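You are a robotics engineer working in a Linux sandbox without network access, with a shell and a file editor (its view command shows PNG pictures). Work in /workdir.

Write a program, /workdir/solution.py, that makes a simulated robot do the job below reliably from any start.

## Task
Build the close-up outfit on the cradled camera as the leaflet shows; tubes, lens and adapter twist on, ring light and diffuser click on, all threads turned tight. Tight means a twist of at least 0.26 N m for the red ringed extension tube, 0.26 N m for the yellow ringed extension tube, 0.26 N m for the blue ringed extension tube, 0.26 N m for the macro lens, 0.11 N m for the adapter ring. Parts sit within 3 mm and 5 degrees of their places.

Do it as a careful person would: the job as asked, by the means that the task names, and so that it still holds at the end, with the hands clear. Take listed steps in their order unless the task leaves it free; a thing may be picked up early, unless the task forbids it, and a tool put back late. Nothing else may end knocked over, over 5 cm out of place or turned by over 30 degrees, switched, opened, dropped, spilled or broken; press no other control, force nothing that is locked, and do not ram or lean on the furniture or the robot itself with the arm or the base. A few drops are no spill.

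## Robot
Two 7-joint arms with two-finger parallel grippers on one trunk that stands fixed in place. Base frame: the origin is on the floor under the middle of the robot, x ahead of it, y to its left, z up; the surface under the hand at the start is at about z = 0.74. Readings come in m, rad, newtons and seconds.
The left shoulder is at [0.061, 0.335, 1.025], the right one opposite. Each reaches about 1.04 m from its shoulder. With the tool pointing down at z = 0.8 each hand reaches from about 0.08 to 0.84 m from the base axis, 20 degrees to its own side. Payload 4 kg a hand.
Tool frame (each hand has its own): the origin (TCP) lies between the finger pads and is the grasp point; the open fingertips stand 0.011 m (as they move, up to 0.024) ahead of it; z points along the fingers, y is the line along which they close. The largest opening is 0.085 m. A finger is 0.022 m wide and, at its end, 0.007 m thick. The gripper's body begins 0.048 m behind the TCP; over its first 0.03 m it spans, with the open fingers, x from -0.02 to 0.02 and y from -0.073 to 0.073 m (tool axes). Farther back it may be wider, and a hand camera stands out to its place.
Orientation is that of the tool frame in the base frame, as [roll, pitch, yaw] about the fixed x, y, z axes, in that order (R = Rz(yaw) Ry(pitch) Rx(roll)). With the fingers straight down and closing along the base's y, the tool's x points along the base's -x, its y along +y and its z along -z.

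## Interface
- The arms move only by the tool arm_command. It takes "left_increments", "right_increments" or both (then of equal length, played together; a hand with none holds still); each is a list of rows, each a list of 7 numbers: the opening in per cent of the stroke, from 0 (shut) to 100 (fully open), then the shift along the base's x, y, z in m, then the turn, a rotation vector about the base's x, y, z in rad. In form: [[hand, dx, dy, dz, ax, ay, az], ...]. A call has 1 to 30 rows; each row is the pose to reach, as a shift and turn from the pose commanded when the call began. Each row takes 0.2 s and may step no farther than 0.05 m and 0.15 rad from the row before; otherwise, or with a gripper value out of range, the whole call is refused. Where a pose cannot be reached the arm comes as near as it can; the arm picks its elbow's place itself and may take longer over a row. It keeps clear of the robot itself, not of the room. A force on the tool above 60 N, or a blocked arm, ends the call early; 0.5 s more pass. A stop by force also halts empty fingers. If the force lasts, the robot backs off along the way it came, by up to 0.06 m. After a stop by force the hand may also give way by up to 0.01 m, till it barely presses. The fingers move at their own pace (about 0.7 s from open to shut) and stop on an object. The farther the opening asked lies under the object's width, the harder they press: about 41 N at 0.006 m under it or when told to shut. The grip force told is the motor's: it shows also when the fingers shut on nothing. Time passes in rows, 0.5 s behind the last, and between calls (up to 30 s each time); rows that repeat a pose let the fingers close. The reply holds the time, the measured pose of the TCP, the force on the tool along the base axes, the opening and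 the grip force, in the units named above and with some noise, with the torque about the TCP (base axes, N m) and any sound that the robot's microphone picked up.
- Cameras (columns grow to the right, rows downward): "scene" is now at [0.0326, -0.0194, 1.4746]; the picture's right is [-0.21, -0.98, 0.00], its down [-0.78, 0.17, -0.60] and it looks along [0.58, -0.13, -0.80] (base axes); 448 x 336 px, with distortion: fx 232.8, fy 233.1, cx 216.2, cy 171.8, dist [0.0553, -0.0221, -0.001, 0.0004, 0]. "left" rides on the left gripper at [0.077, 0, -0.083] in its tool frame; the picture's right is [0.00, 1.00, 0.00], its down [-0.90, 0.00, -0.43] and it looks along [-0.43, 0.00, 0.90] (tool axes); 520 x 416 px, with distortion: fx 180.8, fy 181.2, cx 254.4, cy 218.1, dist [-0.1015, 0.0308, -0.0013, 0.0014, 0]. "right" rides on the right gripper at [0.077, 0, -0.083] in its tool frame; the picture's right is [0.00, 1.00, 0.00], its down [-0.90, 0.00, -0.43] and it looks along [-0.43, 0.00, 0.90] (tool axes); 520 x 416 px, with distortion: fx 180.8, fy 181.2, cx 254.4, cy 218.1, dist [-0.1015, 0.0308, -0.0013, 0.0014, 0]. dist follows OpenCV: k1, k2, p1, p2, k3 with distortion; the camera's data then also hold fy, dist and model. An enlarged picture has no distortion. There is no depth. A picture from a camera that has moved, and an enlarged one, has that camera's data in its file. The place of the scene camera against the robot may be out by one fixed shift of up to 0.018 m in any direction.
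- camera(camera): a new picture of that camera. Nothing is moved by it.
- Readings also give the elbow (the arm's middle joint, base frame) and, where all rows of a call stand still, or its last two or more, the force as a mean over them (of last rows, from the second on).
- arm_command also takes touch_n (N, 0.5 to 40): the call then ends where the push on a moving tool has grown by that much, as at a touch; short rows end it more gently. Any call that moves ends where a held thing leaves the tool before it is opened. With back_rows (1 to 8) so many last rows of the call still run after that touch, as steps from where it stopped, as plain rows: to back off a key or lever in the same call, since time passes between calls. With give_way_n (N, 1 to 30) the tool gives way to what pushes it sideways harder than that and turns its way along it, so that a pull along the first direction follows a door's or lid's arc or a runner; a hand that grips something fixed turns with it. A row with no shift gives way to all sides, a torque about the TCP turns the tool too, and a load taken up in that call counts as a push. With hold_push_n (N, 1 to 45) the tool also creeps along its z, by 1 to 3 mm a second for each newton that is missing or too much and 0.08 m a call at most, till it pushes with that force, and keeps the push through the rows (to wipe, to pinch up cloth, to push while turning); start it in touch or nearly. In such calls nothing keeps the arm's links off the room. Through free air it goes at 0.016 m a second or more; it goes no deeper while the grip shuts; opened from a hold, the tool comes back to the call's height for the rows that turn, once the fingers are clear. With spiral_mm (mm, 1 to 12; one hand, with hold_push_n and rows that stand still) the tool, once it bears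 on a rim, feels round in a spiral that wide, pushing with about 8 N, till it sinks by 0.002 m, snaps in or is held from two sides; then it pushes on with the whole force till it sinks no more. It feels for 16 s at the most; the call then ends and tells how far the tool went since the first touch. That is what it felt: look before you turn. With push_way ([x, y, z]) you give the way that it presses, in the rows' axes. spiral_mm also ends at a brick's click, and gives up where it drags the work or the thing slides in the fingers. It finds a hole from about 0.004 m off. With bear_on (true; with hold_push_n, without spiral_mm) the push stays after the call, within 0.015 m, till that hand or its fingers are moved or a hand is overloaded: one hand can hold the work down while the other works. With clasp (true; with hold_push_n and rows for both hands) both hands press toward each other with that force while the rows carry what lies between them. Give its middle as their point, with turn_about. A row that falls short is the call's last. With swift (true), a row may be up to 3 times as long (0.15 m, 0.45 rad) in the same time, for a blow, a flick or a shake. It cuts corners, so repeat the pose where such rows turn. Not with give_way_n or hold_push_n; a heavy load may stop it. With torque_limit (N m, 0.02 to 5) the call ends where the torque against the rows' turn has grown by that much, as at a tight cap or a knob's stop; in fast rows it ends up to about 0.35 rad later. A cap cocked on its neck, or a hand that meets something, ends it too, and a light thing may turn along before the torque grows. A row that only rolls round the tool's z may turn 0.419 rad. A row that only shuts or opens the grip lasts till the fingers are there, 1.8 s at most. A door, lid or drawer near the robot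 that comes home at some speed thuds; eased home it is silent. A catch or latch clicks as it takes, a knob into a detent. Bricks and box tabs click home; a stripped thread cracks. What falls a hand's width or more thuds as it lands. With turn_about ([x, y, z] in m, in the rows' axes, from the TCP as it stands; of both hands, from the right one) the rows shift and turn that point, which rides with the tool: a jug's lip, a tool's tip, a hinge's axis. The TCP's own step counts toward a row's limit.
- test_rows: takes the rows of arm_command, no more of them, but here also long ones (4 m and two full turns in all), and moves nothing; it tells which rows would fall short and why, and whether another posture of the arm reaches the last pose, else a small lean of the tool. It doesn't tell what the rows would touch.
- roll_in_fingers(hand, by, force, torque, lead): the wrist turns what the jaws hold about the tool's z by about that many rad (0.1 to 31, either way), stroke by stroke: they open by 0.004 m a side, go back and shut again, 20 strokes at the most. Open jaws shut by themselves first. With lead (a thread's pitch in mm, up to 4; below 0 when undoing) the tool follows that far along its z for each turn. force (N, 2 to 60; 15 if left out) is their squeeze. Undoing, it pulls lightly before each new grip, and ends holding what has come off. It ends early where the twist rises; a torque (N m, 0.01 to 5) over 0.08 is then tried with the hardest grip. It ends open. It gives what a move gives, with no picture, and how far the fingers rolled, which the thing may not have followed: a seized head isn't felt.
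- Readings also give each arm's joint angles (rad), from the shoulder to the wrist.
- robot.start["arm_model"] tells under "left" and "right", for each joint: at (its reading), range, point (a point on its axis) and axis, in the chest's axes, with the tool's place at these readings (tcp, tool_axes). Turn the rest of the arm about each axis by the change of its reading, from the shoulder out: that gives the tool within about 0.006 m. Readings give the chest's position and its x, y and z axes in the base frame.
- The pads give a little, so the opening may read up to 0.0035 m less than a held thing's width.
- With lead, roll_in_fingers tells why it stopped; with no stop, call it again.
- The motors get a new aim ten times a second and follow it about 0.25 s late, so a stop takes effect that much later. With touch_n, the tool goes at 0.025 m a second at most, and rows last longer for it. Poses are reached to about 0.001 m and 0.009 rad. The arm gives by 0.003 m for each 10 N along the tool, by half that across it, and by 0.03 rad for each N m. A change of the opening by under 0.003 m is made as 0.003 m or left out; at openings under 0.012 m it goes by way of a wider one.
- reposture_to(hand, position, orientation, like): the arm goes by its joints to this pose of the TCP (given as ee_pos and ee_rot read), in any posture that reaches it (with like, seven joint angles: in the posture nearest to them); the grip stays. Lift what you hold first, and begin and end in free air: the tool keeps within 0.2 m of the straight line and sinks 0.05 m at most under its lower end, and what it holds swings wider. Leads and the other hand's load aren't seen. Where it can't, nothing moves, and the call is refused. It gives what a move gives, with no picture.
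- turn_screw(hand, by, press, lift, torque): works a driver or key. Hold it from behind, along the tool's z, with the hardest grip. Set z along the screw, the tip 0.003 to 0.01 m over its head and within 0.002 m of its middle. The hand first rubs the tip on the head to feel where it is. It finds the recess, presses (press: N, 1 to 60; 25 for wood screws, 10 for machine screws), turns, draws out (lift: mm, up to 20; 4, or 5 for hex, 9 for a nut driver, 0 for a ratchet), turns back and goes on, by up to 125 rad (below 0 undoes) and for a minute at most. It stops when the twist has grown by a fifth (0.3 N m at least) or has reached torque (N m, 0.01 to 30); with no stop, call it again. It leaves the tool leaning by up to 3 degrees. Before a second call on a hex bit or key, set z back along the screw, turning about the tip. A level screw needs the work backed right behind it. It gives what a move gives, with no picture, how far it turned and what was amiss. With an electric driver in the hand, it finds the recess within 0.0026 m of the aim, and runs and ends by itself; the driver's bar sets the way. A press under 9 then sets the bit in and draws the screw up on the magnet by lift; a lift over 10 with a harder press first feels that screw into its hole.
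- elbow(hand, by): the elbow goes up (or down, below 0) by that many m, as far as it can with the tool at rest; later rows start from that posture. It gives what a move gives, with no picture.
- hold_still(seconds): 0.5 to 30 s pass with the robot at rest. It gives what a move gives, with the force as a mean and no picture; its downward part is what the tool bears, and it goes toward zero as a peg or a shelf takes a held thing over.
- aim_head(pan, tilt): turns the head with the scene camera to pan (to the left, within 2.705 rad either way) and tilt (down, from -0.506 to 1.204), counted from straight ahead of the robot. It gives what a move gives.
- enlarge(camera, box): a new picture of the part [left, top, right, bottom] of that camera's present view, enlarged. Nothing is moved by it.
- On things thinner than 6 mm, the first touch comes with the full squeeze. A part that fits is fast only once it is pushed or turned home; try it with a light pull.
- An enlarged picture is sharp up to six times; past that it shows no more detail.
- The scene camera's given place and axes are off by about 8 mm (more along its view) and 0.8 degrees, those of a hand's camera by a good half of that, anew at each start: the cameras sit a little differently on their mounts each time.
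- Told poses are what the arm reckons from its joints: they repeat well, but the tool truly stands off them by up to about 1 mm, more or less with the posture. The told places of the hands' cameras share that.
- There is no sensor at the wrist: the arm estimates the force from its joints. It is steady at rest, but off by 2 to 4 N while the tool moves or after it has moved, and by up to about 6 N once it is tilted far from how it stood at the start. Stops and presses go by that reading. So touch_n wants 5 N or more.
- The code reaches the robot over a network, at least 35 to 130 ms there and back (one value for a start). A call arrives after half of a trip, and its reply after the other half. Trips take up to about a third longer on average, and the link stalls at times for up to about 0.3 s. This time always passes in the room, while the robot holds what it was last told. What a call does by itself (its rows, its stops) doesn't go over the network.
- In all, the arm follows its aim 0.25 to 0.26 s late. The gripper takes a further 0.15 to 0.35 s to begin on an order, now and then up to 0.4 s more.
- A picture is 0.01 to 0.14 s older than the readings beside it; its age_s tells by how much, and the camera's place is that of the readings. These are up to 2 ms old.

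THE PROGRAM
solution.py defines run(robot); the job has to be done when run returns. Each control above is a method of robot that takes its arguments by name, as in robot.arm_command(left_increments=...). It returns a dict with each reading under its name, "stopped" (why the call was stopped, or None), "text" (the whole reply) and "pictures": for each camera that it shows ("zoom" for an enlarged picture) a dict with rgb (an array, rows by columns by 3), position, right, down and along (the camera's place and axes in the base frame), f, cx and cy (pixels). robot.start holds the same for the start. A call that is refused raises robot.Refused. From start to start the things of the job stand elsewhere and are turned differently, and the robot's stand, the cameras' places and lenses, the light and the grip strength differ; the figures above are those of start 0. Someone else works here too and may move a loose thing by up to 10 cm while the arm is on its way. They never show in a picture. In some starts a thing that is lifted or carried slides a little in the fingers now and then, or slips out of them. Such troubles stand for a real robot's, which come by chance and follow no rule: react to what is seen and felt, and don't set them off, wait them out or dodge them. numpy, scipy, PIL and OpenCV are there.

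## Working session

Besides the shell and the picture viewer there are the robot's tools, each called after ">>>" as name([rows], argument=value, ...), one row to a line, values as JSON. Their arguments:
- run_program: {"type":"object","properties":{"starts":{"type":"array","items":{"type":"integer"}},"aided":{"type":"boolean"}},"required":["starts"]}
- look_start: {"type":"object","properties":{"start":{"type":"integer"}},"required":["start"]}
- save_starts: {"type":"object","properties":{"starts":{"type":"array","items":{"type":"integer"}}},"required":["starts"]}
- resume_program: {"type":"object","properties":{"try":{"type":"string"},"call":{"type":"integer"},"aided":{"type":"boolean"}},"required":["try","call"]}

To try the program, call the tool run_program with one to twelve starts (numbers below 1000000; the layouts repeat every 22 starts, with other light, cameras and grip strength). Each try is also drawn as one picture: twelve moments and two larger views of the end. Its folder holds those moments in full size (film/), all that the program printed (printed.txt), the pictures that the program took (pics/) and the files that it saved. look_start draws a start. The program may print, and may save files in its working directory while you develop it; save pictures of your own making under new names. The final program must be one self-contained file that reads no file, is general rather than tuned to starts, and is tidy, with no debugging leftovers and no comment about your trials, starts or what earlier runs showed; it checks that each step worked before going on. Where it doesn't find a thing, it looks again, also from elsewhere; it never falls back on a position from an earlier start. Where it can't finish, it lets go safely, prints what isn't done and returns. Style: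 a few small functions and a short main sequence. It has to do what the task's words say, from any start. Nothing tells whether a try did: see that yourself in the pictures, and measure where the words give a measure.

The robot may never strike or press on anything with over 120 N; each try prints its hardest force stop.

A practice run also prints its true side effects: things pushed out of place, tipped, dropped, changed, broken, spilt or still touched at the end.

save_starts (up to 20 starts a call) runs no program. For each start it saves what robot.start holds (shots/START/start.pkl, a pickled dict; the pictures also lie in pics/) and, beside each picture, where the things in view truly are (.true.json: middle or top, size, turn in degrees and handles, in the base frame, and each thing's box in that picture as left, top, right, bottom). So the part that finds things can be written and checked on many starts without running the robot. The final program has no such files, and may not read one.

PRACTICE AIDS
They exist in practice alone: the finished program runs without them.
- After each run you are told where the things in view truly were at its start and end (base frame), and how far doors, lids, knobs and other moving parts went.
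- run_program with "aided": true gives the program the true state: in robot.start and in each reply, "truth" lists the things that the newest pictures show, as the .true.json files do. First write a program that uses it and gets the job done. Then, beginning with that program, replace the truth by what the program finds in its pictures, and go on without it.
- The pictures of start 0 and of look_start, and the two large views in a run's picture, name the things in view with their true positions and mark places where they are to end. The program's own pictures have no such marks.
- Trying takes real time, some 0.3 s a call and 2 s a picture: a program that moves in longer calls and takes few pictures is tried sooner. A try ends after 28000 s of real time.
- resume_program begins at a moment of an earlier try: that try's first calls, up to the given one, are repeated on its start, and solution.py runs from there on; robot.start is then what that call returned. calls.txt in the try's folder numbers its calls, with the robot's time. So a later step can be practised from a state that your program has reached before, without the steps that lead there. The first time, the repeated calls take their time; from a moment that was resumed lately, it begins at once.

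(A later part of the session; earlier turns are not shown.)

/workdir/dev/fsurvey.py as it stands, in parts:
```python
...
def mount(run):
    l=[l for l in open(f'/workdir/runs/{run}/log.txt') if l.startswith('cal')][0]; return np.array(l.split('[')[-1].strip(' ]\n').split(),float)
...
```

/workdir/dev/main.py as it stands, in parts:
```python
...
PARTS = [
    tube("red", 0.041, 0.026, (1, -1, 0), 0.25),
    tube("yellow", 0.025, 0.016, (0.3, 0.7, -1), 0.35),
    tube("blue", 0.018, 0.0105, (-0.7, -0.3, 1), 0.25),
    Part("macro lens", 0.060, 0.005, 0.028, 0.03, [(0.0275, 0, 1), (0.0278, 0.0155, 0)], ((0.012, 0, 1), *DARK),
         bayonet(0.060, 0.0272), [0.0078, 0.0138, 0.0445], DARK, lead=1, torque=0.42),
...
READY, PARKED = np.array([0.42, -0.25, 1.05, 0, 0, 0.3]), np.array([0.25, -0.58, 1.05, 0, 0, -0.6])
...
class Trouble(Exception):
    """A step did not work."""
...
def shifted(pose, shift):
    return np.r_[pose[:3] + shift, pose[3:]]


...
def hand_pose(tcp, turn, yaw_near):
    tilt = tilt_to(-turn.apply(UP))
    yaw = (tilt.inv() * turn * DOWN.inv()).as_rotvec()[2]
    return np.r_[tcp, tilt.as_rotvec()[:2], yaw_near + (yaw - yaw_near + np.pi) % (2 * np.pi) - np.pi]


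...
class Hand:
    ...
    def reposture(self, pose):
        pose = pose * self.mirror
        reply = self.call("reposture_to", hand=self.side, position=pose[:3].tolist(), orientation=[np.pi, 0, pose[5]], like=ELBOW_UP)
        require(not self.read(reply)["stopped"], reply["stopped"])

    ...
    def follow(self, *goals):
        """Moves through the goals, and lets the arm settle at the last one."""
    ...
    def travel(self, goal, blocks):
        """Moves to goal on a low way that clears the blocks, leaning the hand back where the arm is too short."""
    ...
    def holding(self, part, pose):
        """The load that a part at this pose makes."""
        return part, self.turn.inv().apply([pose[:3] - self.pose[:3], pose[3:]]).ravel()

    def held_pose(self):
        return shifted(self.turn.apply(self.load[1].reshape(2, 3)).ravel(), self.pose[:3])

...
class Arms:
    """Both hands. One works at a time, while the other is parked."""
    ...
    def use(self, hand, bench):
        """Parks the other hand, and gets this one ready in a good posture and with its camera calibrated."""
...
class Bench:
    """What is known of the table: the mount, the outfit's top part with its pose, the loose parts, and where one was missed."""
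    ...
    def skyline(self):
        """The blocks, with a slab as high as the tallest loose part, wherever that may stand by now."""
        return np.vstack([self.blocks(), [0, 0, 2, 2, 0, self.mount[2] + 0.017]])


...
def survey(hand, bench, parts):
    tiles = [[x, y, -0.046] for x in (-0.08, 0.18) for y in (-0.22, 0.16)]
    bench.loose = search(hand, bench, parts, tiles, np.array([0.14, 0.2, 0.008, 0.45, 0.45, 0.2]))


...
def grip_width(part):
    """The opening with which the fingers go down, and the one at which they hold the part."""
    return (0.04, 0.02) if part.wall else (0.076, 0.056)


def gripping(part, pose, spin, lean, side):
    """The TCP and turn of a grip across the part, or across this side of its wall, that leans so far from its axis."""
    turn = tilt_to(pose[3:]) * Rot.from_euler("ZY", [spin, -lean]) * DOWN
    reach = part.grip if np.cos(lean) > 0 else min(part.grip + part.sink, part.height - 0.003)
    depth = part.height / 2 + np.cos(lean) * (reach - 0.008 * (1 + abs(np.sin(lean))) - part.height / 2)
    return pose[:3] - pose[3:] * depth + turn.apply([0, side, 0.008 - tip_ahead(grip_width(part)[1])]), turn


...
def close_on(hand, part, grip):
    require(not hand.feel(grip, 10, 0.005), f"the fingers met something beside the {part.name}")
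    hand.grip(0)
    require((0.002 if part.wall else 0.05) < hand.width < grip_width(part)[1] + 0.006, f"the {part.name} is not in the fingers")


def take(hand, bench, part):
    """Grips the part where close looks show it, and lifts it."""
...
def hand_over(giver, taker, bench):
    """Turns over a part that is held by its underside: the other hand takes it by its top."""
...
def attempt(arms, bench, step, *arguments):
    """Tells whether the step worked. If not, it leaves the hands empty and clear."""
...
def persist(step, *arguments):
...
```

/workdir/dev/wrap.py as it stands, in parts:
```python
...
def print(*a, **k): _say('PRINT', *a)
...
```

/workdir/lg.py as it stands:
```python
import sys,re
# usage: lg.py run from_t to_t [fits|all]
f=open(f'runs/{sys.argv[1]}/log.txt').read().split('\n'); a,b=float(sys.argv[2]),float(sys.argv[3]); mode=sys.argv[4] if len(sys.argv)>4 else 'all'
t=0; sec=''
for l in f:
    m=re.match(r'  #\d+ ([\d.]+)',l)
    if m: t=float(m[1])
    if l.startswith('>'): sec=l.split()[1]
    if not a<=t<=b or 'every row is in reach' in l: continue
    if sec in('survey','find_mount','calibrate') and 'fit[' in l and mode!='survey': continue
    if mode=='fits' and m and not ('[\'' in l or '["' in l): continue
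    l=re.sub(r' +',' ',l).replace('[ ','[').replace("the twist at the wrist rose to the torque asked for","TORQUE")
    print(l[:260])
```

View /workdir/pics/a.png

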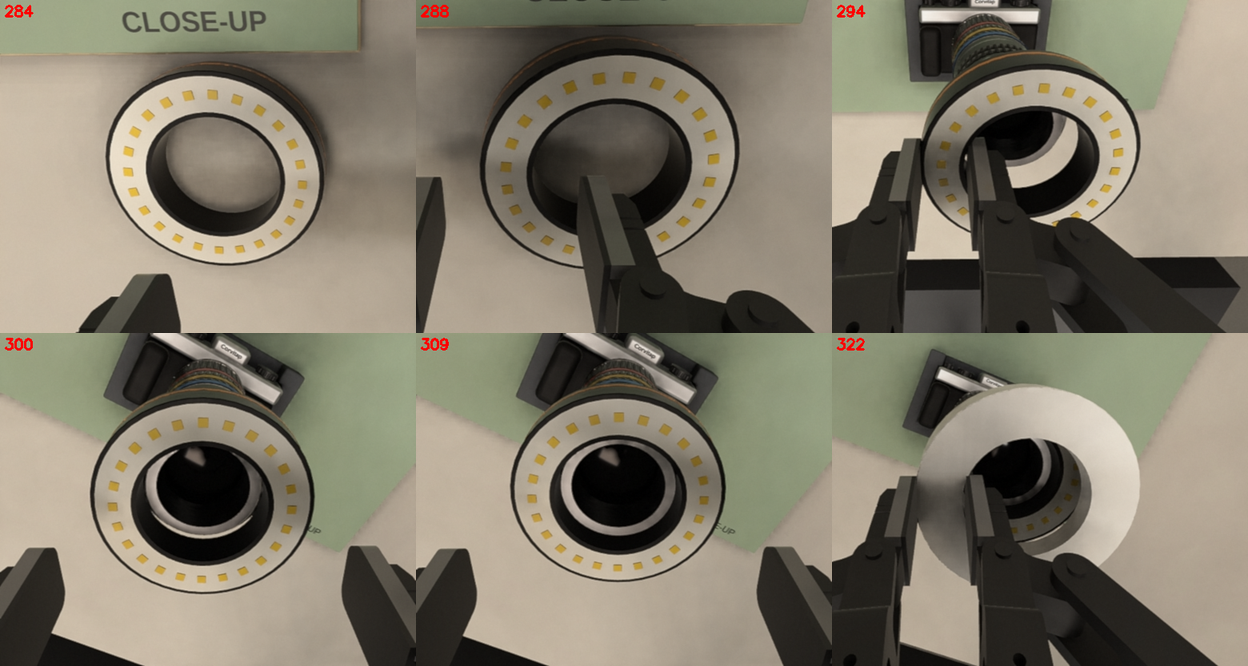

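```bash
cd /workdir; python3 -c "
from PIL import Image
im=Image.open('runs/027_start118/film/10_534s.png'); print(im.size)
w,h=im.size; im.crop((int(w*.25),int(h*.5),int(w*.75),int(h*.85))).resize((1200,630),Image.LANCZOS).save('pics/a.png')"; for f in runs/02[56]_start*/log.txt; do grep -A22 "^> hand_over" $f | grep " L arm\|hand_over" | head -8 | cut -c1-150; done | head -70
```

```text
(640, 400)
> hand_over t=277.2
  #139 288.9 L arm_16  [ 0.3792  0.0243  0.9464 -1.6786 -0.0071  0.0062] F=[-0.9, 2.9, -3.3] w=0.0763 q=[-0.4  1.2 -0.6  2.2 -1.4  1.1  1.7] 
  #140 290.7 L arm_6 {'touch_n': 10} [ 0.381  -0.0021  0.9489 -1.6756  0.0097 -0.0038] F=[-1.4, 5.6, -3.0] w=0.0763 q=[-0.4  1.2 -0.6  2.2 -1.5  1.1  
  #141 292.6 L arm_1  [ 0.3811 -0.0018  0.949  -1.6756  0.0101 -0.006 ] F=[-1.4, 6.3, -2.6] w=0.0567 q=[-0.4  1.2 -0.6  2.2 -1.5  1.1  1.7] 
  #144 295.7 L arm_1  [ 0.3811 -0.002   0.9488 -1.6756  0.0084 -0.005 ] F=[-0.3, 3.8, -3.1] w=0.0567 q=[-0.4  1.2 -0.6  2.2 -1.5  1.1  1.7] 
  #148 309.3 L arm_16  [ 0.4805  0.1072  0.7875  0.0035 -0.0007 -0.202 ] F=[-1.3, 0.7, -0.1] w=0.0567 q=[ 0.7  0.7  0.3  1.7 -0.3  0.7 -0. ] 
  #149 311.1 L arm_7 {'touch_n': 6} [ 0.4807  0.1069  0.7774  0.0041  0.0022 -0.202 ] F=[-1.6, 0.3, 1.0] w=0.0567 q=[ 0.7  0.8  0.3  1.7 -0.3  0.7 -0.
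  #150 312.3 L arm_1  [ 0.4806  0.1069  0.7774  0.0041  0.0022 -0.202 ] F=[-1.0, 0.0, 0.2] w=0.0749 q=[ 0.7  0.8  0.3  1.7 -0.3  0.7 -0. ] 
> hand_over t=213.4
TROUBLE hand_over the arm fell short t=217.2 #111
  #112 218.0 L arm_1  [ 0.42    0.2501  1.05    0.0025 -0.0039 -0.3   ] F=[-0.9, 0.2, -0.3] w=0.0852 q=[-0.   0.2 -0.3  1.7  0.1  1.3  0. ] 
  #113 218.9 L arm_2  [ 0.4199  0.2504  1.1003  0.0009 -0.0024 -0.3   ] F=[-0.4, -0.2, -1.0] w=0.0852 q=[-0.   0.1 -0.3  1.5  0.   1.5  0. ] 
  #115 221.0 L arm_4  [ 0.4201  0.2488  1.0506  0.0021  0.0014 -0.3   ] F=[-1.3, -0.7, -0.3] w=0.0852 q=[-0.   0.2 -0.3  1.7  0.1  1.3  0. ] 
> hand_over t=262.8
  #143 273.5 L arm_15  [ 0.3794  0.0272  0.9485 -1.5896  0.003   0.0051] F=[-3.2, -4.6, 4.1] w=0.0764 q=[-0.4  1.1 -0.5  2.2 -1.5  1.1  1.6] 
  #144 275.2 L arm_6 {'touch_n': 10} [ 0.3807  0.0002  0.9486 -1.5885  0.0173 -0.0039] F=[-3.5, -5.7, 1.8] w=0.0764 q=[-0.4  1.1 -0.6  2.2 -1.5  1.1  
> hand_over t=172.9
  #92 184.6 L arm_14  [ 0.3798  0.025   0.9577 -1.3996  0.0017  0.0059] F=[-0.1, -2.3, 1.0] w=0.0765 q=[-0.4  0.9 -0.5  2.3 -1.5  1.   1.5] 
  #93 186.3 L arm_6 {'touch_n': 10} [ 0.3804 -0.0011  0.9525 -1.3996 -0.001  -0.0034] F=[1.3, -1.4, 2.4] w=0.0765 q=[-0.3  0.9 -0.6  2.3 -1.6  1.   1.
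  #94 188.0 L arm_1  [ 0.3804 -0.0007  0.9542 -1.4066 -0.0012 -0.0042] F=[1.1, -1.7, 6.7] w=0.0573 q=[-0.3  0.9 -0.6  2.3 -1.6  1.   1.5] 
  #97 192.4 L arm_1  [ 0.3803 -0.0008  0.9525 -1.4016 -0.0012 -0.0042] F=[1.6, -2.5, 1.4] w=0.0573 q=[-0.3  0.9 -0.6  2.3 -1.6  1.   1.5] 
  #101 205.1 L arm_14  [ 0.4802  0.1553  0.7874  0.0008 -0.0042 -0.199 ] F=[0.7, -1.6, 1.3] w=0.0573 q=[ 0.5  0.7  0.2  1.8 -0.2  0.6  0. ] 
  #102 207.1 L arm_7 {'touch_n': 6} [ 0.4798  0.1546  0.7729 -0.0012 -0.0038 -0.199 ] F=[0.7, 0.9, 0.8] w=0.0567 q=[ 0.5  0.7  0.2  1.8 -0.2  0.6  0. 
  #103 208.5 L arm_1  [ 0.4799  0.1545  0.773  -0.0012 -0.0038 -0.199 ] F=[0.4, 0.8, 0.8] w=0.0747 q=[ 0.5  0.7  0.2  1.8 -0.2  0.6  0. ] 
> hand_over t=829.0
  #384 841.0 L arm_15  [ 0.3486  0.0419  0.9783 -1.6573  0.0648 -0.006 ] F=[1.2, -1.5, -0.6] w=0.0396 q=[-0.4  1.1 -0.5  2.3 -1.4  1.2  1.6] 
  #385 842.6 L arm_5 {'touch_n': 10} [ 0.3468  0.0204  0.9798 -1.6587  0.0532  0.0011] F=[3.3, 0.5, 0.7] w=0.0396 q=[-0.4  1.1 -0.5  2.3 -1.5  1.2  1.
  #386 844.7 L arm_1  [ 0.3459  0.0202  0.9799 -1.6589  0.047   0.0018] F=[4.4, 1.0, 1.4] w=0.0196 q=[-0.4  1.1 -0.5  2.3 -1.5  1.2  1.7] 
  #389 848.4 L arm_1  [ 0.3455  0.02    0.9797 -1.6567  0.0532  0.001 ] F=[1.7, 0.0, 1.1] w=0.0196 q=[-0.4  1.1 -0.5  2.3 -1.5  1.2  1.7] 
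  #393 862.2 L arm_20  [ 0.4469 -0.2494  0.7876 -0.0047  0.0038 -1.4   ] F=[-0.5, -0.1, 1.9] w=0.0196 q=[ 1.1  1.2  0.3  0.6 -0.3  1.3  0.5] 
  #394 863.8 L arm_7 {'touch_n': 6} [ 0.447  -0.2495  0.7828 -0.0029 -0.0009 -1.402 ] F=[0.2, -0.5, 2.7] w=0.0196 q=[ 1.1  1.2  0.3  0.6 -0.3  1.3  0.
  #395 865.2 L arm_1  [ 0.447  -0.2495  0.7827 -0.0029 -0.0009 -1.4   ] F=[0.2, -0.5, 2.4] w=0.0376 q=[ 1.1  1.2  0.3  0.6 -0.3  1.3  0.5] 
> hand_over t=277.6
  #119 288.5 L arm_15  [ 0.431   0.0245  0.9486 -1.5656  0.0032  0.001 ] F=[-0.4, 0.1, 0.9] w=0.0765 q=[-0.4  1.1 -0.6  2.1 -1.4  1.1  1.4] 
  #120 290.2 L arm_6 {'touch_n': 10} [ 0.4308 -0.0014  0.9483 -1.5626  0.0032  0.002 ] F=[-0.6, 1.6, -0.2] w=0.0765 q=[-0.4  1.1 -0.6  2.1 -1.5  1.   
  #121 292.0 L arm_1  [ 0.4309 -0.001   0.9486 -1.5686  0.0031  0.001 ] F=[0.5, 1.2, 0.8] w=0.057 q=[-0.4  1.1 -0.6  2.1 -1.5  1.   1.5] 
  #124 295.4 L arm_1  [ 0.4309 -0.001   0.9484 -1.5706  0.      0.003 ] F=[-0.2, 0.4, 0.1] w=0.057 q=[-0.4  1.1 -0.6  2.1 -1.5  1.   1.5] 
  #128 308.7 L arm_16  [0.5309 0.0558 0.7885 0.0011 0.0023 0.206 ] F=[0.0, 0.5, 0.7] w=0.057 q=[ 0.8  0.9  0.4  1.5 -0.4  0.9 -0.4] 
  #129 310.4 L arm_7 {'touch_n': 6} [0.5296 0.0559 0.7789 0.0005 0.0052 0.204 ] F=[-0.3, 0.3, 2.7] w=0.057 q=[ 0.7  0.9  0.4  1.5 -0.4  0.9 -0.4] ["st
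  #130 311.8 L arm_1  [ 0.5295  0.0559  0.7789  0.0014 -0.0038  0.204 ] F=[0.3, -0.3, 2.4] w=0.0749 q=[ 0.8  0.9  0.4  1.5 -0.4  0.9 -0.4] 
> hand_over t=526.7
  #247 538.6 L arm_17  [ 0.3798  0.0252  0.9378 -1.8656  0.002   0.002 ] F=[-2.8, -4.7, 4.6] w=0.0764 q=[-0.5  1.4 -0.6  2.1 -1.3  1.2  1.7] 
  #248 540.1 L arm_5 {'touch_n': 10} [ 0.3798  0.0053  0.944  -1.8575  0.0201 -0.0066] F=[-4.1, -4.9, 4.0] w=0.0764 q=[-0.4  1.4 -0.6  2.1 -1.4  1.2  
  #249 542.2 L arm_1  [ 0.3798  0.0055  0.9438 -1.8565  0.0185 -0.0026] F=[-4.2, -5.0, 4.0] w=0.0544 q=[-0.4  1.4 -0.6  2.1 -1.4  1.2  1.8] 
  #252 545.2 L arm_1  [ 0.3798  0.0054  0.9437 -1.8575  0.0196 -0.0053] F=[-3.6, -5.0, 3.6] w=0.0544 q=[-0.4  1.4 -0.6  2.1 -1.4  1.2  1.8] 
  #256 559.3 L arm_18  [ 0.4808 -0.1434  0.787  -0.002  -0.0016 -0.197 ] F=[0.1, -0.7, -0.4] w=0.0544 q=[ 1.   1.   0.4  1.1 -0.4  1.1 -0.4] 
  #257 561.1 L arm_7 {'touch_n': 6} [ 0.4807 -0.1432  0.7773 -0.0006  0.0001 -0.197 ] F=[0.5, 0.1, 0.1] w=0.0544 q=[ 1.   1.1  0.4  1.1 -0.4  1.1 -0.4
  #258 562.2 L arm_1  [ 0.4803 -0.1432  0.7771  0.0002  0.0091 -0.197 ] F=[0.6, -0.1, -0.6] w=0.0724 q=[ 1.   1.1  0.4  1.1 -0.4  1.1 -0.4] 
> hand_over t=453.0
  #234 464.6 L arm_15  [ 0.3789  0.0234  0.9523 -1.5725 -0.0173 -0.003 ] F=[-0.2, 2.5, 0.4] w=0.0764 q=[-0.4  1.1 -0.6  2.3 -1.5  1.1  1.7] 
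  #235 466.2 L arm_5 {'touch_n': 10} [ 0.3807 -0.001   0.9519 -1.5723 -0.0283  0.004 ] F=[-0.2, 3.4, 0.8] w=0.0764 q=[-0.4  1.1 -0.6  2.3 -1.6  1.1  1
  #236 468.1 L arm_1  [ 0.3806 -0.0006  0.9516 -1.5723 -0.0283  0.002 ] F=[-0.3, 4.0, 1.4] w=0.0556 q=[-0.4  1.1 -0.6  2.3 -1.6  1.   1.7] 
  #239 471.2 L arm_1  [ 0.3806 -0.0009  0.9517 -1.5703 -0.0283  0.002 ] F=[-0.7, 4.8, -0.2] w=0.0556 q=[-0.4  1.1 -0.6  2.3 -1.6  1.   1.7] 
  #243 484.0 L arm_16  [ 0.4803 -0.2181  0.7835 -0.001  -0.0033  0.201 ] F=[-0.1, 2.1, 0.2] w=0.0556 q=[ 1.1  1.2  0.5  0.7 -0.5  1.3 -0.9] 
  #244 485.9 L arm_7 {'touch_n': 6} [ 0.4812 -0.2175  0.7746 -0.0002 -0.0021  0.201 ] F=[-0.4, 2.1, -0.7] w=0.0556 q=[ 1.1  1.2  0.5  0.7 -0.5  1.3 -0
  #245 487.1 L arm_1  [ 0.4812 -0.2175  0.7746 -0.0002 -0.0021  0.201 ] F=[-0.2, 1.6, -1.1] w=0.0732 q=[ 1.1  1.2  0.5  0.7 -0.5  1.3 -0.9] 
> hand_over t=261.4
  #132 272.6 L arm_16  [ 0.4291  0.0228  0.9435 -1.7596  0.0012  0.0065] F=[0.9, -1.9, -0.6] w=0.0764 q=[-0.4  1.3 -0.6  2.  -1.4  1.2  1.5] 
  #133 274.5 L arm_6 {'touch_n': 10} [ 0.4313 -0.0025  0.9477 -1.7556  0.0007 -0.0024] F=[0.9, -2.4, -1.0] w=0.0764 q=[-0.4  1.3 -0.6  2.  -1.4  1.1  
  #134 276.6 L arm_1  [ 0.4311 -0.0025  0.9482 -1.7576  0.0042 -0.0044] F=[0.7, -2.1, -0.2] w=0.0553 q=[-0.4  1.3 -0.6  2.  -1.4  1.1  1.6] 
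  #137 279.9 L arm_1  [ 0.4311 -0.0026  0.9479 -1.7556  0.0042 -0.0044] F=[1.0, -2.4, -0.9] w=0.0553 q=[-0.4  1.3 -0.6  2.  -1.4  1.1  1.6] 
  #141 293.0 L arm_17  [ 0.531   0.1554  0.7875  0.0035 -0.0007 -0.202 ] F=[-0.7, -1.1, -1.1] w=0.0553 q=[ 0.5  0.8  0.2  1.6 -0.2  0.8  0. ] 
  #142 294.8 L arm_7 {'touch_n': 6} [ 0.5299  0.1559  0.7786  0.0039  0.0012 -0.202 ] F=[-1.0, -0.7, 0.6] w=0.0553 q=[ 0.5  0.8  0.2  1.7 -0.2  0.7  0
  #143 296.2 L arm_1  [ 0.5299  0.1559  0.7786  0.0039  0.0012 -0.202 ] F=[-0.5, -1.1, 0.2] w=0.0732 q=[ 0.5  0.8  0.2  1.7 -0.2  0.7  0. ] 
> hand_over t=406.1
  #180 417.0 L arm_15  [ 0.3808  0.0268  0.9503 -1.5664  0.0268  0.0069] F=[-0.7, 2.6, 2.9] w=0.0764 q=[-0.4  1.1 -0.5  2.2 -1.4  1.1  1.6] 
  #181 418.7 L arm_6 {'touch_n': 10} [ 0.3798 -0.0005  0.9513 -1.5631  0.0409 -0.0022] F=[-0.5, 1.0, 2.3] w=0.0764 q=[-0.4  1.1 -0.6  2.2 -1.5  1.1  1
  #182 420.7 L arm_1  [ 0.3803 -0.0004  0.9512 -1.5581  0.0408 -0.0092] F=[-0.8, 3.1, 2.8] w=0.0569 q=[-0.4  1.1 -0.6  2.2 -1.5  1.1  1.6] 
  #185 423.8 L arm_1  [ 0.3806 -0.0001  0.9512 -1.5601  0.0409 -0.0082] F=[0.2, -0.3, 2.7] w=0.0569 q=[-0.4  1.1 -0.6  2.2 -1.5  1.1  1.6] 
  #189 437.0 L arm_16  [ 0.4798  0.1554  0.7872 -0.001  -0.0018 -0.194 ] F=[-0.9, 0.3, -0.8] w=0.0569 q=[ 0.5  0.7  0.2  1.8 -0.2  0.6 -0. ] 
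```

View /workdir/pics/a.png

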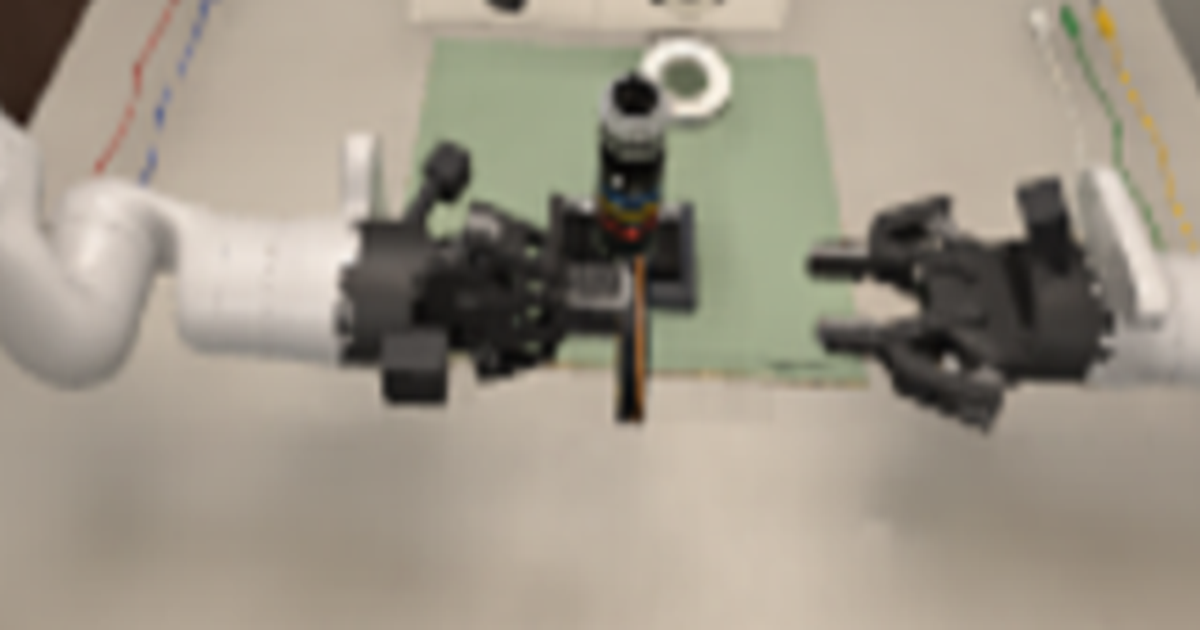

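```bash
cd /workdir; cat dev/main.py > solution.py; cat >> solution.py <<'E'


def flip(arms, bench, part):
    giver, taker = arms.use(arms.right, bench), arms.left
    take(giver, bench, part)
    p = giver.held_pose()
    giver.load = giver.holding(part, np.r_[p[:3] - p[3:] * part.height, -p[3:]])
    giver.travel(np.array([bench.mount[0] - 0.16, -0.03, 0.95, np.pi / 2, 0, np.pi / 2]), bench.skyline())
    taker.reposture(READY)
    pose = giver.held_pose()
    grip = hand_pose(*gripping(part._replace(grip=0.013), pose, 0, 0, part.wall), 0)
    taker.opening = grip_width(part)[0]
    taker.follow(shifted(grip, pose[3:] * 0.1), shifted(grip, pose[3:] * (part.grip + 0.014)))
    close_on(taker, part, grip)
    taker.load, giver.load = taker.holding(part, pose), None
    raise Trouble('flipped')


def right(arms, bench, part):
    hand = arms.use(arms.right, bench)
    take(hand, bench, part)
    hand_over(hand, arms.left, bench)
    raise Trouble('righted')


def cycle(arms, bench, part):
    survey(arms.use(arms.right, bench), bench, [part] + [p for p in PARTS if p is not part])
    attempt(arms, bench, flip if bench.loose[part.name][5] > 0 else right, arms, bench, part)


def run(robot):
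    arms = Arms(robot)
    bench = Bench(persist(find_mount, arms.right))
    for part in [PARTS[5]] * 6 + [PARTS[6]] * 4:
        persist(cycle, arms, bench, part)
E
cat dev/wrap.py >> solution.py; python3 -c "import solution"
```

```text
(no output)
```

>>> run_program(starts=[118,8,4,26,9,3], aided=true)

```text
start 118: the program ran to its end; ended at 1059 s after 463 calls; force stops 0; side effects: none; picture: runs/033_start118/film.png
truly, at the start (base frame, m): red ringed extension tube middle [0.598, 0.193, 0.768], turned -48.0 degrees; yellow ringed extension tube middle [0.776, 0.167, 0.76], turned -92.0 degrees; blue ringed extension tube middle [0.715, 0.05, 0.757], turned -90.0 degrees; macro lens middle [0.582, -0.123, 0.778], turned -27.0 degrees; adapter ring middle [0.695, -0.04, 0.758], turned -90.0 degrees; ring light middle [0.74, -0.221, 0.756], turned -91.0 degrees; diffuser ring middle [0.777, -0.08, 0.756], turned -90.0 degrees; cradled camera body middle [0.597, -0.015, 0.774], turned -90.0 degrees; close-up work board middle [0.665, -0.015, 0.755], turned -90.0 degrees; blue plug middle [0.55, 0.46, 0.746], turned -90.0 degrees; white plug middle [0.55, -0.48, 0.745], turned -90.0 degrees; red plug middle [0.55, 0.5, 0.746], turned -90.0 degrees; green plug middle [0.547, -0.514, 0.746], turned -90.0 degrees; white lead middle [0.72, -0.48, 0.743]; yellow plug middle [0.539, -0.551, 0.747], turned -90.0 degrees
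truly, at the end (base frame, m): red ringed extension tube middle [0.598, 0.193, 0.768], turned -48.0 degrees; yellow ringed extension tube middle [0.776, 0.167, 0.76], turned -92.0 degrees; blue ringed extension tube middle [0.715, 0.05, 0.757], turned -90.0 degrees; macro lens middle [0.582, -0.123, 0.778], turned -27.0 degrees; adapter ring middle [0.695, -0.04, 0.758], turned -90.0 degrees; ring light middle [0.554, 0.107, 0.756], turned 159.0 degrees; diffuser ring middle [0.682, 0.132, 0.756], turned 23.0 degrees; close-up work board middle [0.665, -0.015, 0.755], turned -90.0 degrees; cradled camera body middle [0.597, -0.015, 0.774], turned -90.0 degrees; close-up leaflet middle [0.954, 0.018, 0.873], turned -88.0 degrees; blue lead middle [0.72, 0.46, 0.743]; blue plug middle [0.55, 0.46, 0.746], turned -90.0 degrees; red lead middle [0.72, 0.5, 0.743]; yellow plug middle [0.539, -0.551, 0.747], turned -90.0 degrees; green plug middle [0.547, -0.514, 0.746], turned -90.0 degrees; red plug middle [0.55, 0.5, 0.746], turned -90.0 degrees
end t 1059.4 troubles 1

start 8: the program ran to its end; ended at 741 s after 349 calls; force stops 0; side effects: none; picture: runs/033_start8/film.png
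truly, at the start (base frame, m): red ringed extension tube middle [0.598, 0.193, 0.768], turned -48.0 degrees; yellow ringed extension tube middle [0.776, 0.167, 0.76], turned -92.0 degrees; blue ringed extension tube middle [0.715, 0.05, 0.757], turned -90.0 degrees; macro lens middle [0.582, -0.123, 0.778], turned -27.0 degrees; adapter ring middle [0.695, -0.04, 0.758], turned -90.0 degrees; ring light middle [0.74, -0.221, 0.756], turned -91.0 degrees; diffuser ring middle [0.777, -0.08, 0.756], turned -90.0 degrees; blue plug middle [0.549, 0.46, 0.746], turned -90.0 degrees; cradled camera body middle [0.597, -0.015, 0.774], turned -90.0 degrees; red plug middle [0.549, 0.5, 0.746], turned -90.0 degrees; close-up work board middle [0.665, -0.015, 0.755], turned -90.0 degrees; blue lead middle [0.72, 0.46, 0.743]
truly, at the end (base frame, m): red ringed extension tube middle [0.598, 0.193, 0.768], turned -48.0 degrees; yellow ringed extension tube middle [0.776, 0.167, 0.76], turned -92.0 degrees; blue ringed extension tube middle [0.715, 0.05, 0.757], turned -90.0 degrees; macro lens middle [0.582, -0.123, 0.778], turned -27.0 degrees; adapter ring middle [0.695, -0.04, 0.758], turned -90.0 degrees; ring light middle [0.51, 0.076, 0.756], turned -30.0 degrees; diffuser ring middle [0.576, 0.021, 0.795], turned -104.0 degrees; green lead middle [0.72, -0.515, 0.743]; yellow lead middle [0.72, -0.55, 0.743]; white lead middle [0.72, -0.48, 0.743]; green plug middle [0.547, -0.514, 0.746], turned -90.0 degrees; yellow plug middle [0.539, -0.551, 0.747], turned -90.0 degrees; white plug middle [0.55, -0.48, 0.745], turned -90.0 degrees; green plug middle [0.893, -0.514, 0.746], turned -90.0 degrees; white plug middle [0.891, -0.48, 0.745], turned -90.0 degrees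; yellow plug middle [0.901, -0.551, 0.747], turned -90.0 degrees
end t 741.2 troubles 3

start 4: the program ran to its end; ended at 867 s after 408 calls; force stops 0; side effects: none; picture: runs/033_start4/film.png
truly, at the start (base frame, m): red ringed extension tube middle [0.454, 0.143, 0.766], turned -133.0 degrees; yellow ringed extension tube middle [0.758, -0.234, 0.76], turned 2.0 degrees; blue ringed extension tube middle [0.701, 0.001, 0.757], turned 156.0 degrees; macro lens middle [0.54, -0.263, 0.778], turned -17.0 degrees; adapter ring middle [0.645, -0.09, 0.758], turned -90.0 degrees; ring light middle [0.64, -0.217, 0.756], turned -90.0 degrees; diffuser ring middle [0.727, -0.13, 0.756], turned -90.0 degrees; cradled camera body middle [0.547, -0.065, 0.774], turned -90.0 degrees; close-up work board middle [0.615, -0.065, 0.755], turned -90.0 degrees; blue plug middle [0.5, 0.41, 0.746], turned -90.0 degrees; red plug middle [0.5, 0.45, 0.746], turned -90.0 degrees; blue lead middle [0.67, 0.41, 0.743]; red lead middle [0.67, 0.45, 0.743]; white plug middle [0.5, -0.53, 0.745], turned -90.0 degrees
truly, at the end (base frame, m): red ringed extension tube middle [0.454, 0.143, 0.766], turned -133.0 degrees; yellow ringed extension tube middle [0.758, -0.234, 0.76], turned 2.0 degrees; blue ringed extension tube middle [0.701, 0.001, 0.757], turned 156.0 degrees; macro lens middle [0.54, -0.263, 0.778], turned -17.0 degrees; adapter ring middle [0.645, -0.09, 0.758], turned -90.0 degrees; ring light middle [0.554, 0.08, 0.756], turned -122.0 degrees; diffuser ring middle [0.654, 0.081, 0.756], turned -73.0 degrees; close-up work board middle [0.615, -0.065, 0.755], turned -90.0 degrees; cradled camera body middle [0.547, -0.065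, 0.774], turned -90.0 degrees; close-up leaflet middle [0.905, -0.06, 0.873], turned -91.0 degrees; blue lead middle [0.67, 0.41, 0.743]; yellow plug middle [0.489, -0.601, 0.747], turned -90.0 degrees; green plug middle [0.497, -0.564, 0.746], turned -90.0 degrees; white plug middle [0.5, -0.53, 0.745], turned -90.0 degrees; blue plug middle [0.5, 0.41, 0.746], turned -90.0 degrees; red lead middle [0.67, 0.45, 0.743]
end t 867.3 troubles 0

start 26: the program ran to its end; ended at 1091 s after 481 calls; force stops 1, the hardest at 60 N; side effects: none; picture: runs/033_start26/film.png
truly, at the start (base frame, m): red ringed extension tube middle [0.454, 0.143, 0.766], turned -133.0 degrees; yellow ringed extension tube middle [0.758, -0.234, 0.76], turned 2.0 degrees; blue ringed extension tube middle [0.701, 0.001, 0.757], turned 156.0 degrees; macro lens middle [0.54, -0.263, 0.778], turned -17.0 degrees; adapter ring middle [0.645, -0.09, 0.758], turned -90.0 degrees; ring light middle [0.64, -0.217, 0.756], turned -90.0 degrees; diffuser ring middle [0.727, -0.13, 0.756], turned -90.0 degrees; cradled camera body middle [0.547, -0.065, 0.774], turned -90.0 degrees; close-up work board middle [0.615, -0.065, 0.755], turned -90.0 degrees; blue plug middle [0.499, 0.41, 0.746], turned -90.0 degrees
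truly, at the end (base frame, m): red ringed extension tube middle [0.454, 0.143, 0.766], turned -133.0 degrees; yellow ringed extension tube middle [0.758, -0.234, 0.76], turned 2.0 degrees; blue ringed extension tube middle [0.701, 0.001, 0.757], turned 156.0 degrees; macro lens middle [0.54, -0.263, 0.778], turned -17.0 degrees; adapter ring middle [0.646, -0.09, 0.758], turned -93.0 degrees; ring light middle [0.554, 0.081, 0.756], turned 5.0 degrees; diffuser ring middle [0.652, -0.099, 0.766], turned 121.0 degrees; close-up work board middle [0.615, -0.065, 0.755], turned -90.0 degrees; cradled camera body middle [0.547, -0.065, 0.774], turned -90.0 degrees; close-up leaflet middle [0.905, -0.06, 0.873], turned -91.0 degrees; red plug middle [0.499, 0.45, 0.746], turned -90.0 degrees; white lead middle [0.67, -0.53, 0.743]; blue plug middle [0.499, 0.41, 0.746], turned -90.0 degrees; white plug middle [0.5, -0.53, 0.745], turned -90.0 degrees; green lead middle [0.67, -0.565, 0.743]
end t 1091.0 troubles 3

start 9: the program ran to its end; ended at 903 s after 395 calls; force stops 0; side effects: macro diffuser on the floor; picture: runs/033_start9/film.png
truly, at the start (base frame, m): red ringed extension tube middle [0.54, 0.151, 0.76], turned 30.0 degrees; yellow ringed extension tube middle [0.701, 0.021, 0.76], turned -169.0 degrees; blue ringed extension tube middle [0.706, -0.061, 0.757], turned -163.0 degrees; macro lens middle [0.6, -0.291, 0.778], turned -76.0 degrees; adapter ring middle [0.681, -0.174, 0.758], turned 102.0 degrees; ring light middle [0.69, -0.267, 0.756], turned -90.0 degrees; diffuser ring middle [0.777, -0.18, 0.756], turned -90.0 degrees; cradled camera body middle [0.597, -0.115, 0.774], turned -90.0 degrees; close-up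 work board middle [0.665, -0.115, 0.755], turned -90.0 degrees; blue plug middle [0.549, 0.36, 0.746], turned -90.0 degrees
truly, at the end (base frame, m): red ringed extension tube middle [0.54, 0.151, 0.76], turned 30.0 degrees; yellow ringed extension tube middle [0.701, 0.021, 0.76], turned -168.0 degrees; blue ringed extension tube middle [0.706, -0.061, 0.757], turned -163.0 degrees; macro lens middle [0.6, -0.291, 0.778], turned -76.0 degrees; adapter ring middle [0.681, -0.174, 0.758], turned 102.0 degrees; ring light middle [0.555, 0.031, 0.756], turned 145.0 degrees; green lead middle [0.72, -0.615, 0.743]; white lead middle [0.72, -0.58, 0.743]; yellow lead middle [0.72, -0.65, 0.743]; green plug middle [0.547, -0.614, 0.746], turned -90.0 degrees; white plug middle [0.55, -0.58, 0.745], turned -90.0 degrees; yellow plug middle [0.539, -0.651, 0.747], turned -90.0 degrees; green plug middle [0.893, -0.614, 0.746], turned -90.0 degrees; white plug middle [0.891, -0.58, 0.745], turned -90.0 degrees; yellow plug middle [0.901, -0.651, 0.747], turned -90.0 degrees
end t 902.5 troubles 4

start 3: the program ran to its end; ended at 797 s after 363 calls; force stops 0; side effects: none; picture: runs/033_start3/film.png
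truly, at the start (base frame, m): red ringed extension tube middle [0.575, 0.019, 0.768], turned 151.0 degrees; yellow ringed extension tube middle [0.75, -0.072, 0.76], turned 44.0 degrees; blue ringed extension tube middle [0.756, 0.021, 0.757], turned 169.0 degrees; macro lens middle [0.551, -0.432, 0.77], turned 171.0 degrees; adapter ring middle [0.634, -0.113, 0.758], turned -25.0 degrees; ring light middle [0.669, -0.385, 0.755], turned 36.0 degrees; diffuser ring middle [0.727, -0.23, 0.756], turned -90.0 degrees; cradled camera body middle [0.547, -0.165, 0.774], turned -90.0 degrees; blue plug middle [0.499, 0.31, 0.746], turned -90.0 degrees; close-up work board middle [0.615, -0.165, 0.755], turned -90.0 degrees; red plug middle [0.499, 0.35, 0.746], turned -90.0 degrees
truly, at the end (base frame, m): red ringed extension tube middle [0.575, 0.019, 0.768], turned 151.0 degrees; yellow ringed extension tube middle [0.75, -0.072, 0.76], turned 44.0 degrees; blue ringed extension tube middle [0.756, 0.021, 0.757], turned 169.0 degrees; macro lens middle [0.551, -0.432, 0.77], turned 171.0 degrees; adapter ring middle [0.634, -0.113, 0.758], turned -25.0 degrees; ring light middle [0.505, -0.047, 0.756], turned -49.0 degrees; diffuser ring middle [0.654, -0.021, 0.756], turned 172.0 degrees; close-up work board middle [0.615, -0.165, 0.755], turned -90.0 degrees; cradled camera body middle [0.547, -0.165, 0.774], turned -90.0 degrees; close-up leaflet middle [0.903, -0.106, 0.873], turned -90.0 degrees; blue lead middle [0.67, 0.31, 0.743]; blue plug middle [0.499, 0.31, 0.746], turned -90.0 degrees; white plug middle [0.5, -0.63, 0.745], turned -90.0 degrees; green plug middle [0.497, -0.664, 0.746], turned -90.0 degrees; red lead middle [0.67, 0.35, 0.743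]; yellow plug middle [0.489, -0.701, 0.747], turned -90.0 degrees
end t 796.9 troubles 0
```

```bash
cd /workdir; for f in runs/033_start*/log.txt; do echo == $f; grep "^PRINT\|^TROUBLE\|^EVENT" $f | cut -c1-170; done
```

```text
== runs/033_start118/log.txt
PRINT flipped
PRINT righted
PRINT flipped
PRINT righted
TROUBLE take the ring light is not seen where it should be t=366.4 #172
PRINT the ring light is not seen where it should be
PRINT flipped
PRINT flipped
PRINT righted
PRINT flipped
PRINT righted
== runs/033_start26/log.txt
PRINT flipped
PRINT righted
PRINT flipped
PRINT righted
TROUBLE take the ring light is not seen where it should be t=424.1 #199
PRINT the ring light is not seen where it should be
PRINT flipped
PRINT flipped
PRINT the arm fell short
TROUBLE empty_hands the arm cannot draw back t=803.2 #358
PRINT the arm cannot draw back; trying again
PRINT righted
TROUBLE take the diffuser is not in the fingers t=1088.8 #479
PRINT the diffuser is not in the fingers
== runs/033_start3/log.txt
PRINT flipped
PRINT righted
PRINT flipped
PRINT righted
PRINT flipped
PRINT righted
PRINT flipped
PRINT righted
PRINT flipped
PRINT righted
== runs/033_start4/log.txt
PRINT flipped
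PRINT righted
PRINT flipped
PRINT righted
PRINT flipped
PRINT righted
PRINT flipped
PRINT righted
PRINT flipped
PRINT righted
== runs/033_start8/log.txt
EVENT stopped in row 6 (right hand): the held thing left the tool; the commanded pose is now the measured one
PRINT stopped in row 6 (right hand): the held thing left the tool; the commanded pose is now the measured one
PRINT flipped
PRINT righted
PRINT flipped
PRINT righted
EVENT stopped in row 7 (right hand): the held thing left the tool; the commanded pose is now the measured one
PRINT stopped in row 7 (right hand): the held thing left the tool; the commanded pose is now the measured one
PRINT flipped
PRINT righted
EVENT stopped in row 10 (left hand): the held thing left the tool; the commanded pose is now the measured one
TROUBLE put_down stopped in row 10 (left hand): the held thing left the tool; the commanded pose is now the measured one t=530.8 #261
PRINT stopped in row 10 (left hand): the held thing left the tool; the commanded pose is now the measured one; trying again
TROUBLE take the diffuser is not seen where it should be t=637.1 #306
PRINT the diffuser is not seen where it should be
TROUBLE take the diffuser is not seen where it should be t=738.9 #347
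PRINT the diffuser is not seen where it should be
== runs/033_start9/log.txt
PRINT flipped
PRINT righted
PRINT flipped
PRINT righted
TROUBLE take the ring light is not seen where it should be t=360.0 #170
PRINT the ring light is not seen where it should be
PRINT flipped
EVENT stopped in row 12 (right hand): the held thing left the tool; the commanded pose is now the measured one
PRINT stopped in row 12 (right hand): the held thing left the tool; the commanded pose is now the measured one
EVENT stopped in row 8 (right hand): the held thing left the tool; the commanded pose is now the measured one
TROUBLE hand_over stopped in row 8 (right hand): the held thing left the tool; the commanded pose is now the measured one t=677.1 #306
PRINT stopped in row 8 (right hand): the held thing left the tool; the commanded pose is now the measured one
EVENT heard: thud
EVENT heard: thud
TROUBLE take the diffuser is not seen where it should be t=795.3 #352
PRINT the diffuser is not seen where it should be
TROUBLE take the diffuser is not seen where it should be t=900.1 #393
PRINT the diffuser is not seen where it should be
```

```bash
cd /workdir; python3 lg.py 033_start26 735 860 all | cut -c1-250
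```

```text
 #330 737.3 R arm_9 [0.3402 0.25 1.0406 -0.0004 -0.25 -0.0001] F=[0.8, -0.3, 0.2] w=0.0851 q=[1.1 0.8 -0.4 0.7 0.5 1.6 -1.3] 
 #336 756.1 R arm_20 [0.4571 -0.4702 1.0415 0.0016 -0.25 0.0002] F=[0.5, 0.6, 0.9] w=0.0851 q=[-0.3 0.1 0.2 1.8 -0.1 1. 0.5] 
SURVEY diffuser true [0.0162 0.1491 -0.018 ] 180 err [2. -3. -11.] 11
> take t=756.1 diffuser
 #343 774.5 R arm_16 [0.5715 0.044 0.8664 -0.179 -0.0791 0.3905] F=[-0.7, 0.6, 1.4] w=0.0851 q=[0.7 1. -0.1 0.9 0.3 1.3 -0.4] 
 fit[142] diffuser [0.5566 0.079 0.7651] ax=[0.01 -0. 1. ] 0deg d=[-0.7 0.6 -4.9] q=0.42 m=1.00 err=[0.5 -1. -16.4] tilt=180
 fit[142] diffuser [0.5558 0.079 0.7632] ax=[0. 0. -1.] 180deg d=[-2.9 3.5 9.9] q=0.70 m=1.00 err=[-0.2 -1. -1.3] tilt=180
 #346 777.5 R arm_5 [0.5418 0.1127 0.8619 0.0022 -0.0012 0.395 ] F=[1.4, 0.9, 1.2] w=0.0395 q=[0.7 1. -0.2 0.9 0.2 1.3 -0.4] 
 #347 778.7 R arm_3 [0.5419 0.1128 0.8111 0.0022 -0.0012 0.395 ] F=[1.4, -0.3, 1.1] w=0.0395 q=[0.7 1. -0.2 0.9 0.2 1.2 -0.4] 
 fit[143] diffuser [0.5557 0.0794 0.7633] ax=[0.01 -0. -1. ] 180deg d=[-0.1 0.5 0.1] q=0.57 m=0.94 err=[-0.4 -0.6 -1.2] tilt=180
 #349 780.4 R arm_4 {'touch_n': 10} [0.5414 0.1129 0.7911 0.0022 -0.0012 0.395 ] F=[0.8, 0.5, 1.2] w=0.0395 q=[0.7 1.1 -0.2 0.9 0.2 1.2 -0.4] 
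 #350 781.7 R arm_1 [0.5413 0.1129 0.7913 0.0022 -0.0013 0.386 ] F=[0.5, 0.3, 1.2] w=0.0213 q=[0.7 1.1 -0.2 0.9 0.2 1.2 -0.4] 
 #351 783.5 R arm_6 {'touch_n': 20} [0.5416 0.113 0.8214 0.0022 -0.0013 0.386 ] F=[-0.1, 0.1, -0.4] w=0.0213 q=[0.7 1. -0.2 0.9 0.1 1.2 -0.4] 
 #352 787.9 R arm_19 [0.38 -0.0296 0.9503 1.5662 -0.0116 1.5709] F=[-1.0, -6.2, -9.1] w=0.0213 q=[-0.9 1.8 -1.4 2.2 0.5 0.2 1.4] 
 #353 790.8 L repo0 [0.4202 0.25 1.0501 -0.0015 0.0005 -0.302 ] F=[-1.0, 0.8, -0.6] w=0.0847 q=[-0. 0.2 -0.3 1.7 0. 1.3 0. ] 
 #354 794.5 L arm_16 [0.42 0.0191 0.982 0.9213 -0.0182 -0.1077] F=[-2.1, 23.7, 32.7] w=0.0365 q=[1.2 1. 0.6 0.8 0.2 2. -0.6] ['left hand out of reach, approached as far as the arm can: row 9 (row 9: joint 6 at its end (1 is at the shoulder); short by
PRINT the arm fell short
> empty_hands t=794.5
 #355 800.0 L arm_1 [0.4214 0.0216 0.9829 0.9337 -0.0148 -0.1117] F=[-1.1, 27.7, 35.8] w=0.0479 q=[1.2 1.1 0.6 0.8 0.2 2. -0.6] 
 #356 801.3 L arm_2 [0.421 0.0207 0.9845 0.9417 -0.013 -0.1091] F=[-1.1, 28.5, 33.3] w=0.0475 q=[1.3 1.1 0.8 0.8 0. 2. -0.4] ['left hand out of reach, approached as far as the arm can: row 1 (row 1: joint 6 at its end (1 is at the shoulder); short by
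 #357 802.1 R arm_1 [0.3862 -0.0413 0.9385 1.5729 -0.0586 1.514 ] F=[-0.9, -35.5, -42.3] w=0.0201 q=[-0.9 1.8 -1.4 2.2 0.5 0.2 1.4] 
 #358 803.2 L arm_11 [0.4236 0.0272 0.9896 0.939 -0.013 -0.0919] F=[3.3, 13.5, 8.8] w=0.0821 q=[1.3 1.1 0.8 0.8 0. 2. -0.4] ['stops so far: 1, the hardest at 60 N', 'stopped in row 1 (right hand): the force on the tool passed its limit at 60 N (the r
TROUBLE empty_hands the arm cannot draw back t=803.2 #358
PRINT the arm cannot draw back; trying again
> empty_hands t=803.2
 #359 804.0 L arm_1 [0.4237 0.0271 0.9898 0.9458 -0.0132 -0.0892] F=[3.3, 13.2, 8.9] w=0.0821 q=[1.3 1.1 0.8 0.8 0. 2. -0.4] ['stops so far: 1, the hardest at 60 N']
 #360 804.8 L arm_2 [0.4235 0.0222 0.9936 0.9598 -0.0108 -0.0857] F=[3.6, 18.7, 5.9] w=0.0809 q=[1.3 1.1 0.9 0.8 0. 2. -0.4] ['left hand out of reach, approached as far as the arm can: row 1 (row 1: joint 6 at its end (1 is at the shoulder); short by
 #361 805.5 R arm_1 [0.3877 -0.0496 0.9363 1.5819 -0.0829 1.4964] F=[-4.4, -25.0, -13.5] w=0.0194 q=[-0.9 1.9 -1.4 2.2 0.5 0.2 1.4] ['stops so far: 1, the hardest at 60 N']
 #362 808.4 L arm_11 [0.418 0.2417 1.0467 -0.0177 0.0025 -0.312 ] F=[-0.9, -1.0, 0.0] w=0.0851 q=[1. 0.2 0.9 1.7 -0.2 1.3 0.3] ['stops so far: 1, the hardest at 60 N']
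 #363 813.0 L repo0 [0.2497 0.58 1.0498 -0.003 -0.002 0.6 ] F=[-1.0, -0.1, -0.4] w=0.0851 q=[-0.4 0. 0.6 1.8 -0. 1.3 0.3] ['stops so far: 1, the hardest at 60 N']
> put_down t=813.0
 #365 817.1 R arm_17 [0.5934 -0.1807 0.81 -0.0051 0.0116 1.401 ] F=[-1.6, 0.8, 5.4] w=0.0182 q=[-0.1 0.9 -0.7 1.4 0.6 1. 0.7] ['stops so far: 1, the hardest at 60 N']
 #366 818.3 R arm_16 {'touch_n': 6} [0.5929 -0.1809 0.81 -0.0078 0.008 1.401 ] F=[0.5, 0.1, 1.9] w=0.0182 q=[-0.1 0.9 -0.7 1.4 0.6 1. 0.7] ['stops so far: 1, the hardest at 60 N', "stopped in row 3 (right hand): the force on the tool changed by as mu
 #367 819.5 R arm_1 [0.5926 -0.181 0.8099 -0.0078 0.008 1.401 ] F=[0.7, 0.6, 1.6] w=0.0369 q=[-0.1 0.9 -0.7 1.4 0.6 1. 0.7] ['stops so far: 1, the hardest at 60 N']
 #368 820.5 R arm_2 [0.593 -0.1804 0.8597 -0.005 0.0126 1.402 ] F=[0.6, 0.2, 0.4] w=0.0369 q=[-0.1 0.9 -0.7 1.3 0.6 1.1 0.7] ['stops so far: 1, the hardest at 60 N']
> survey t=820.5
 #369 824.5 R arm_14 [0.4397 0.0106 1.0412 0.0009 -0.253 -0.0028] F=[0.2, -0.1, 1.4] w=0.0851 q=[0.6 0.4 -0.4 1.4 0.4 1.2 -1.1] ['stops so far: 1, the hardest at 60 N']
 #375 841.1 R arm_8 [0.4539 -0.1823 1.0408 0.0021 -0.248 0.0022] F=[1.2, 0.8, 0.1] w=0.0851 q=[0.2 0.1 -0.3 1.8 0.2 1. -0.5] ['stops so far: 1, the hardest at 60 N']
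 #381 856.0 R arm_7 [0.5805 -0.0888 1.041 -0.0031 -0.25 0.0015] F=[0.5, -0.6, 0.2] w=0.0851 q=[0.3 0.5 -0.3 1.3 0.3 1.2 -0.7] ['stops so far: 1, the hardest at 60 N']
```

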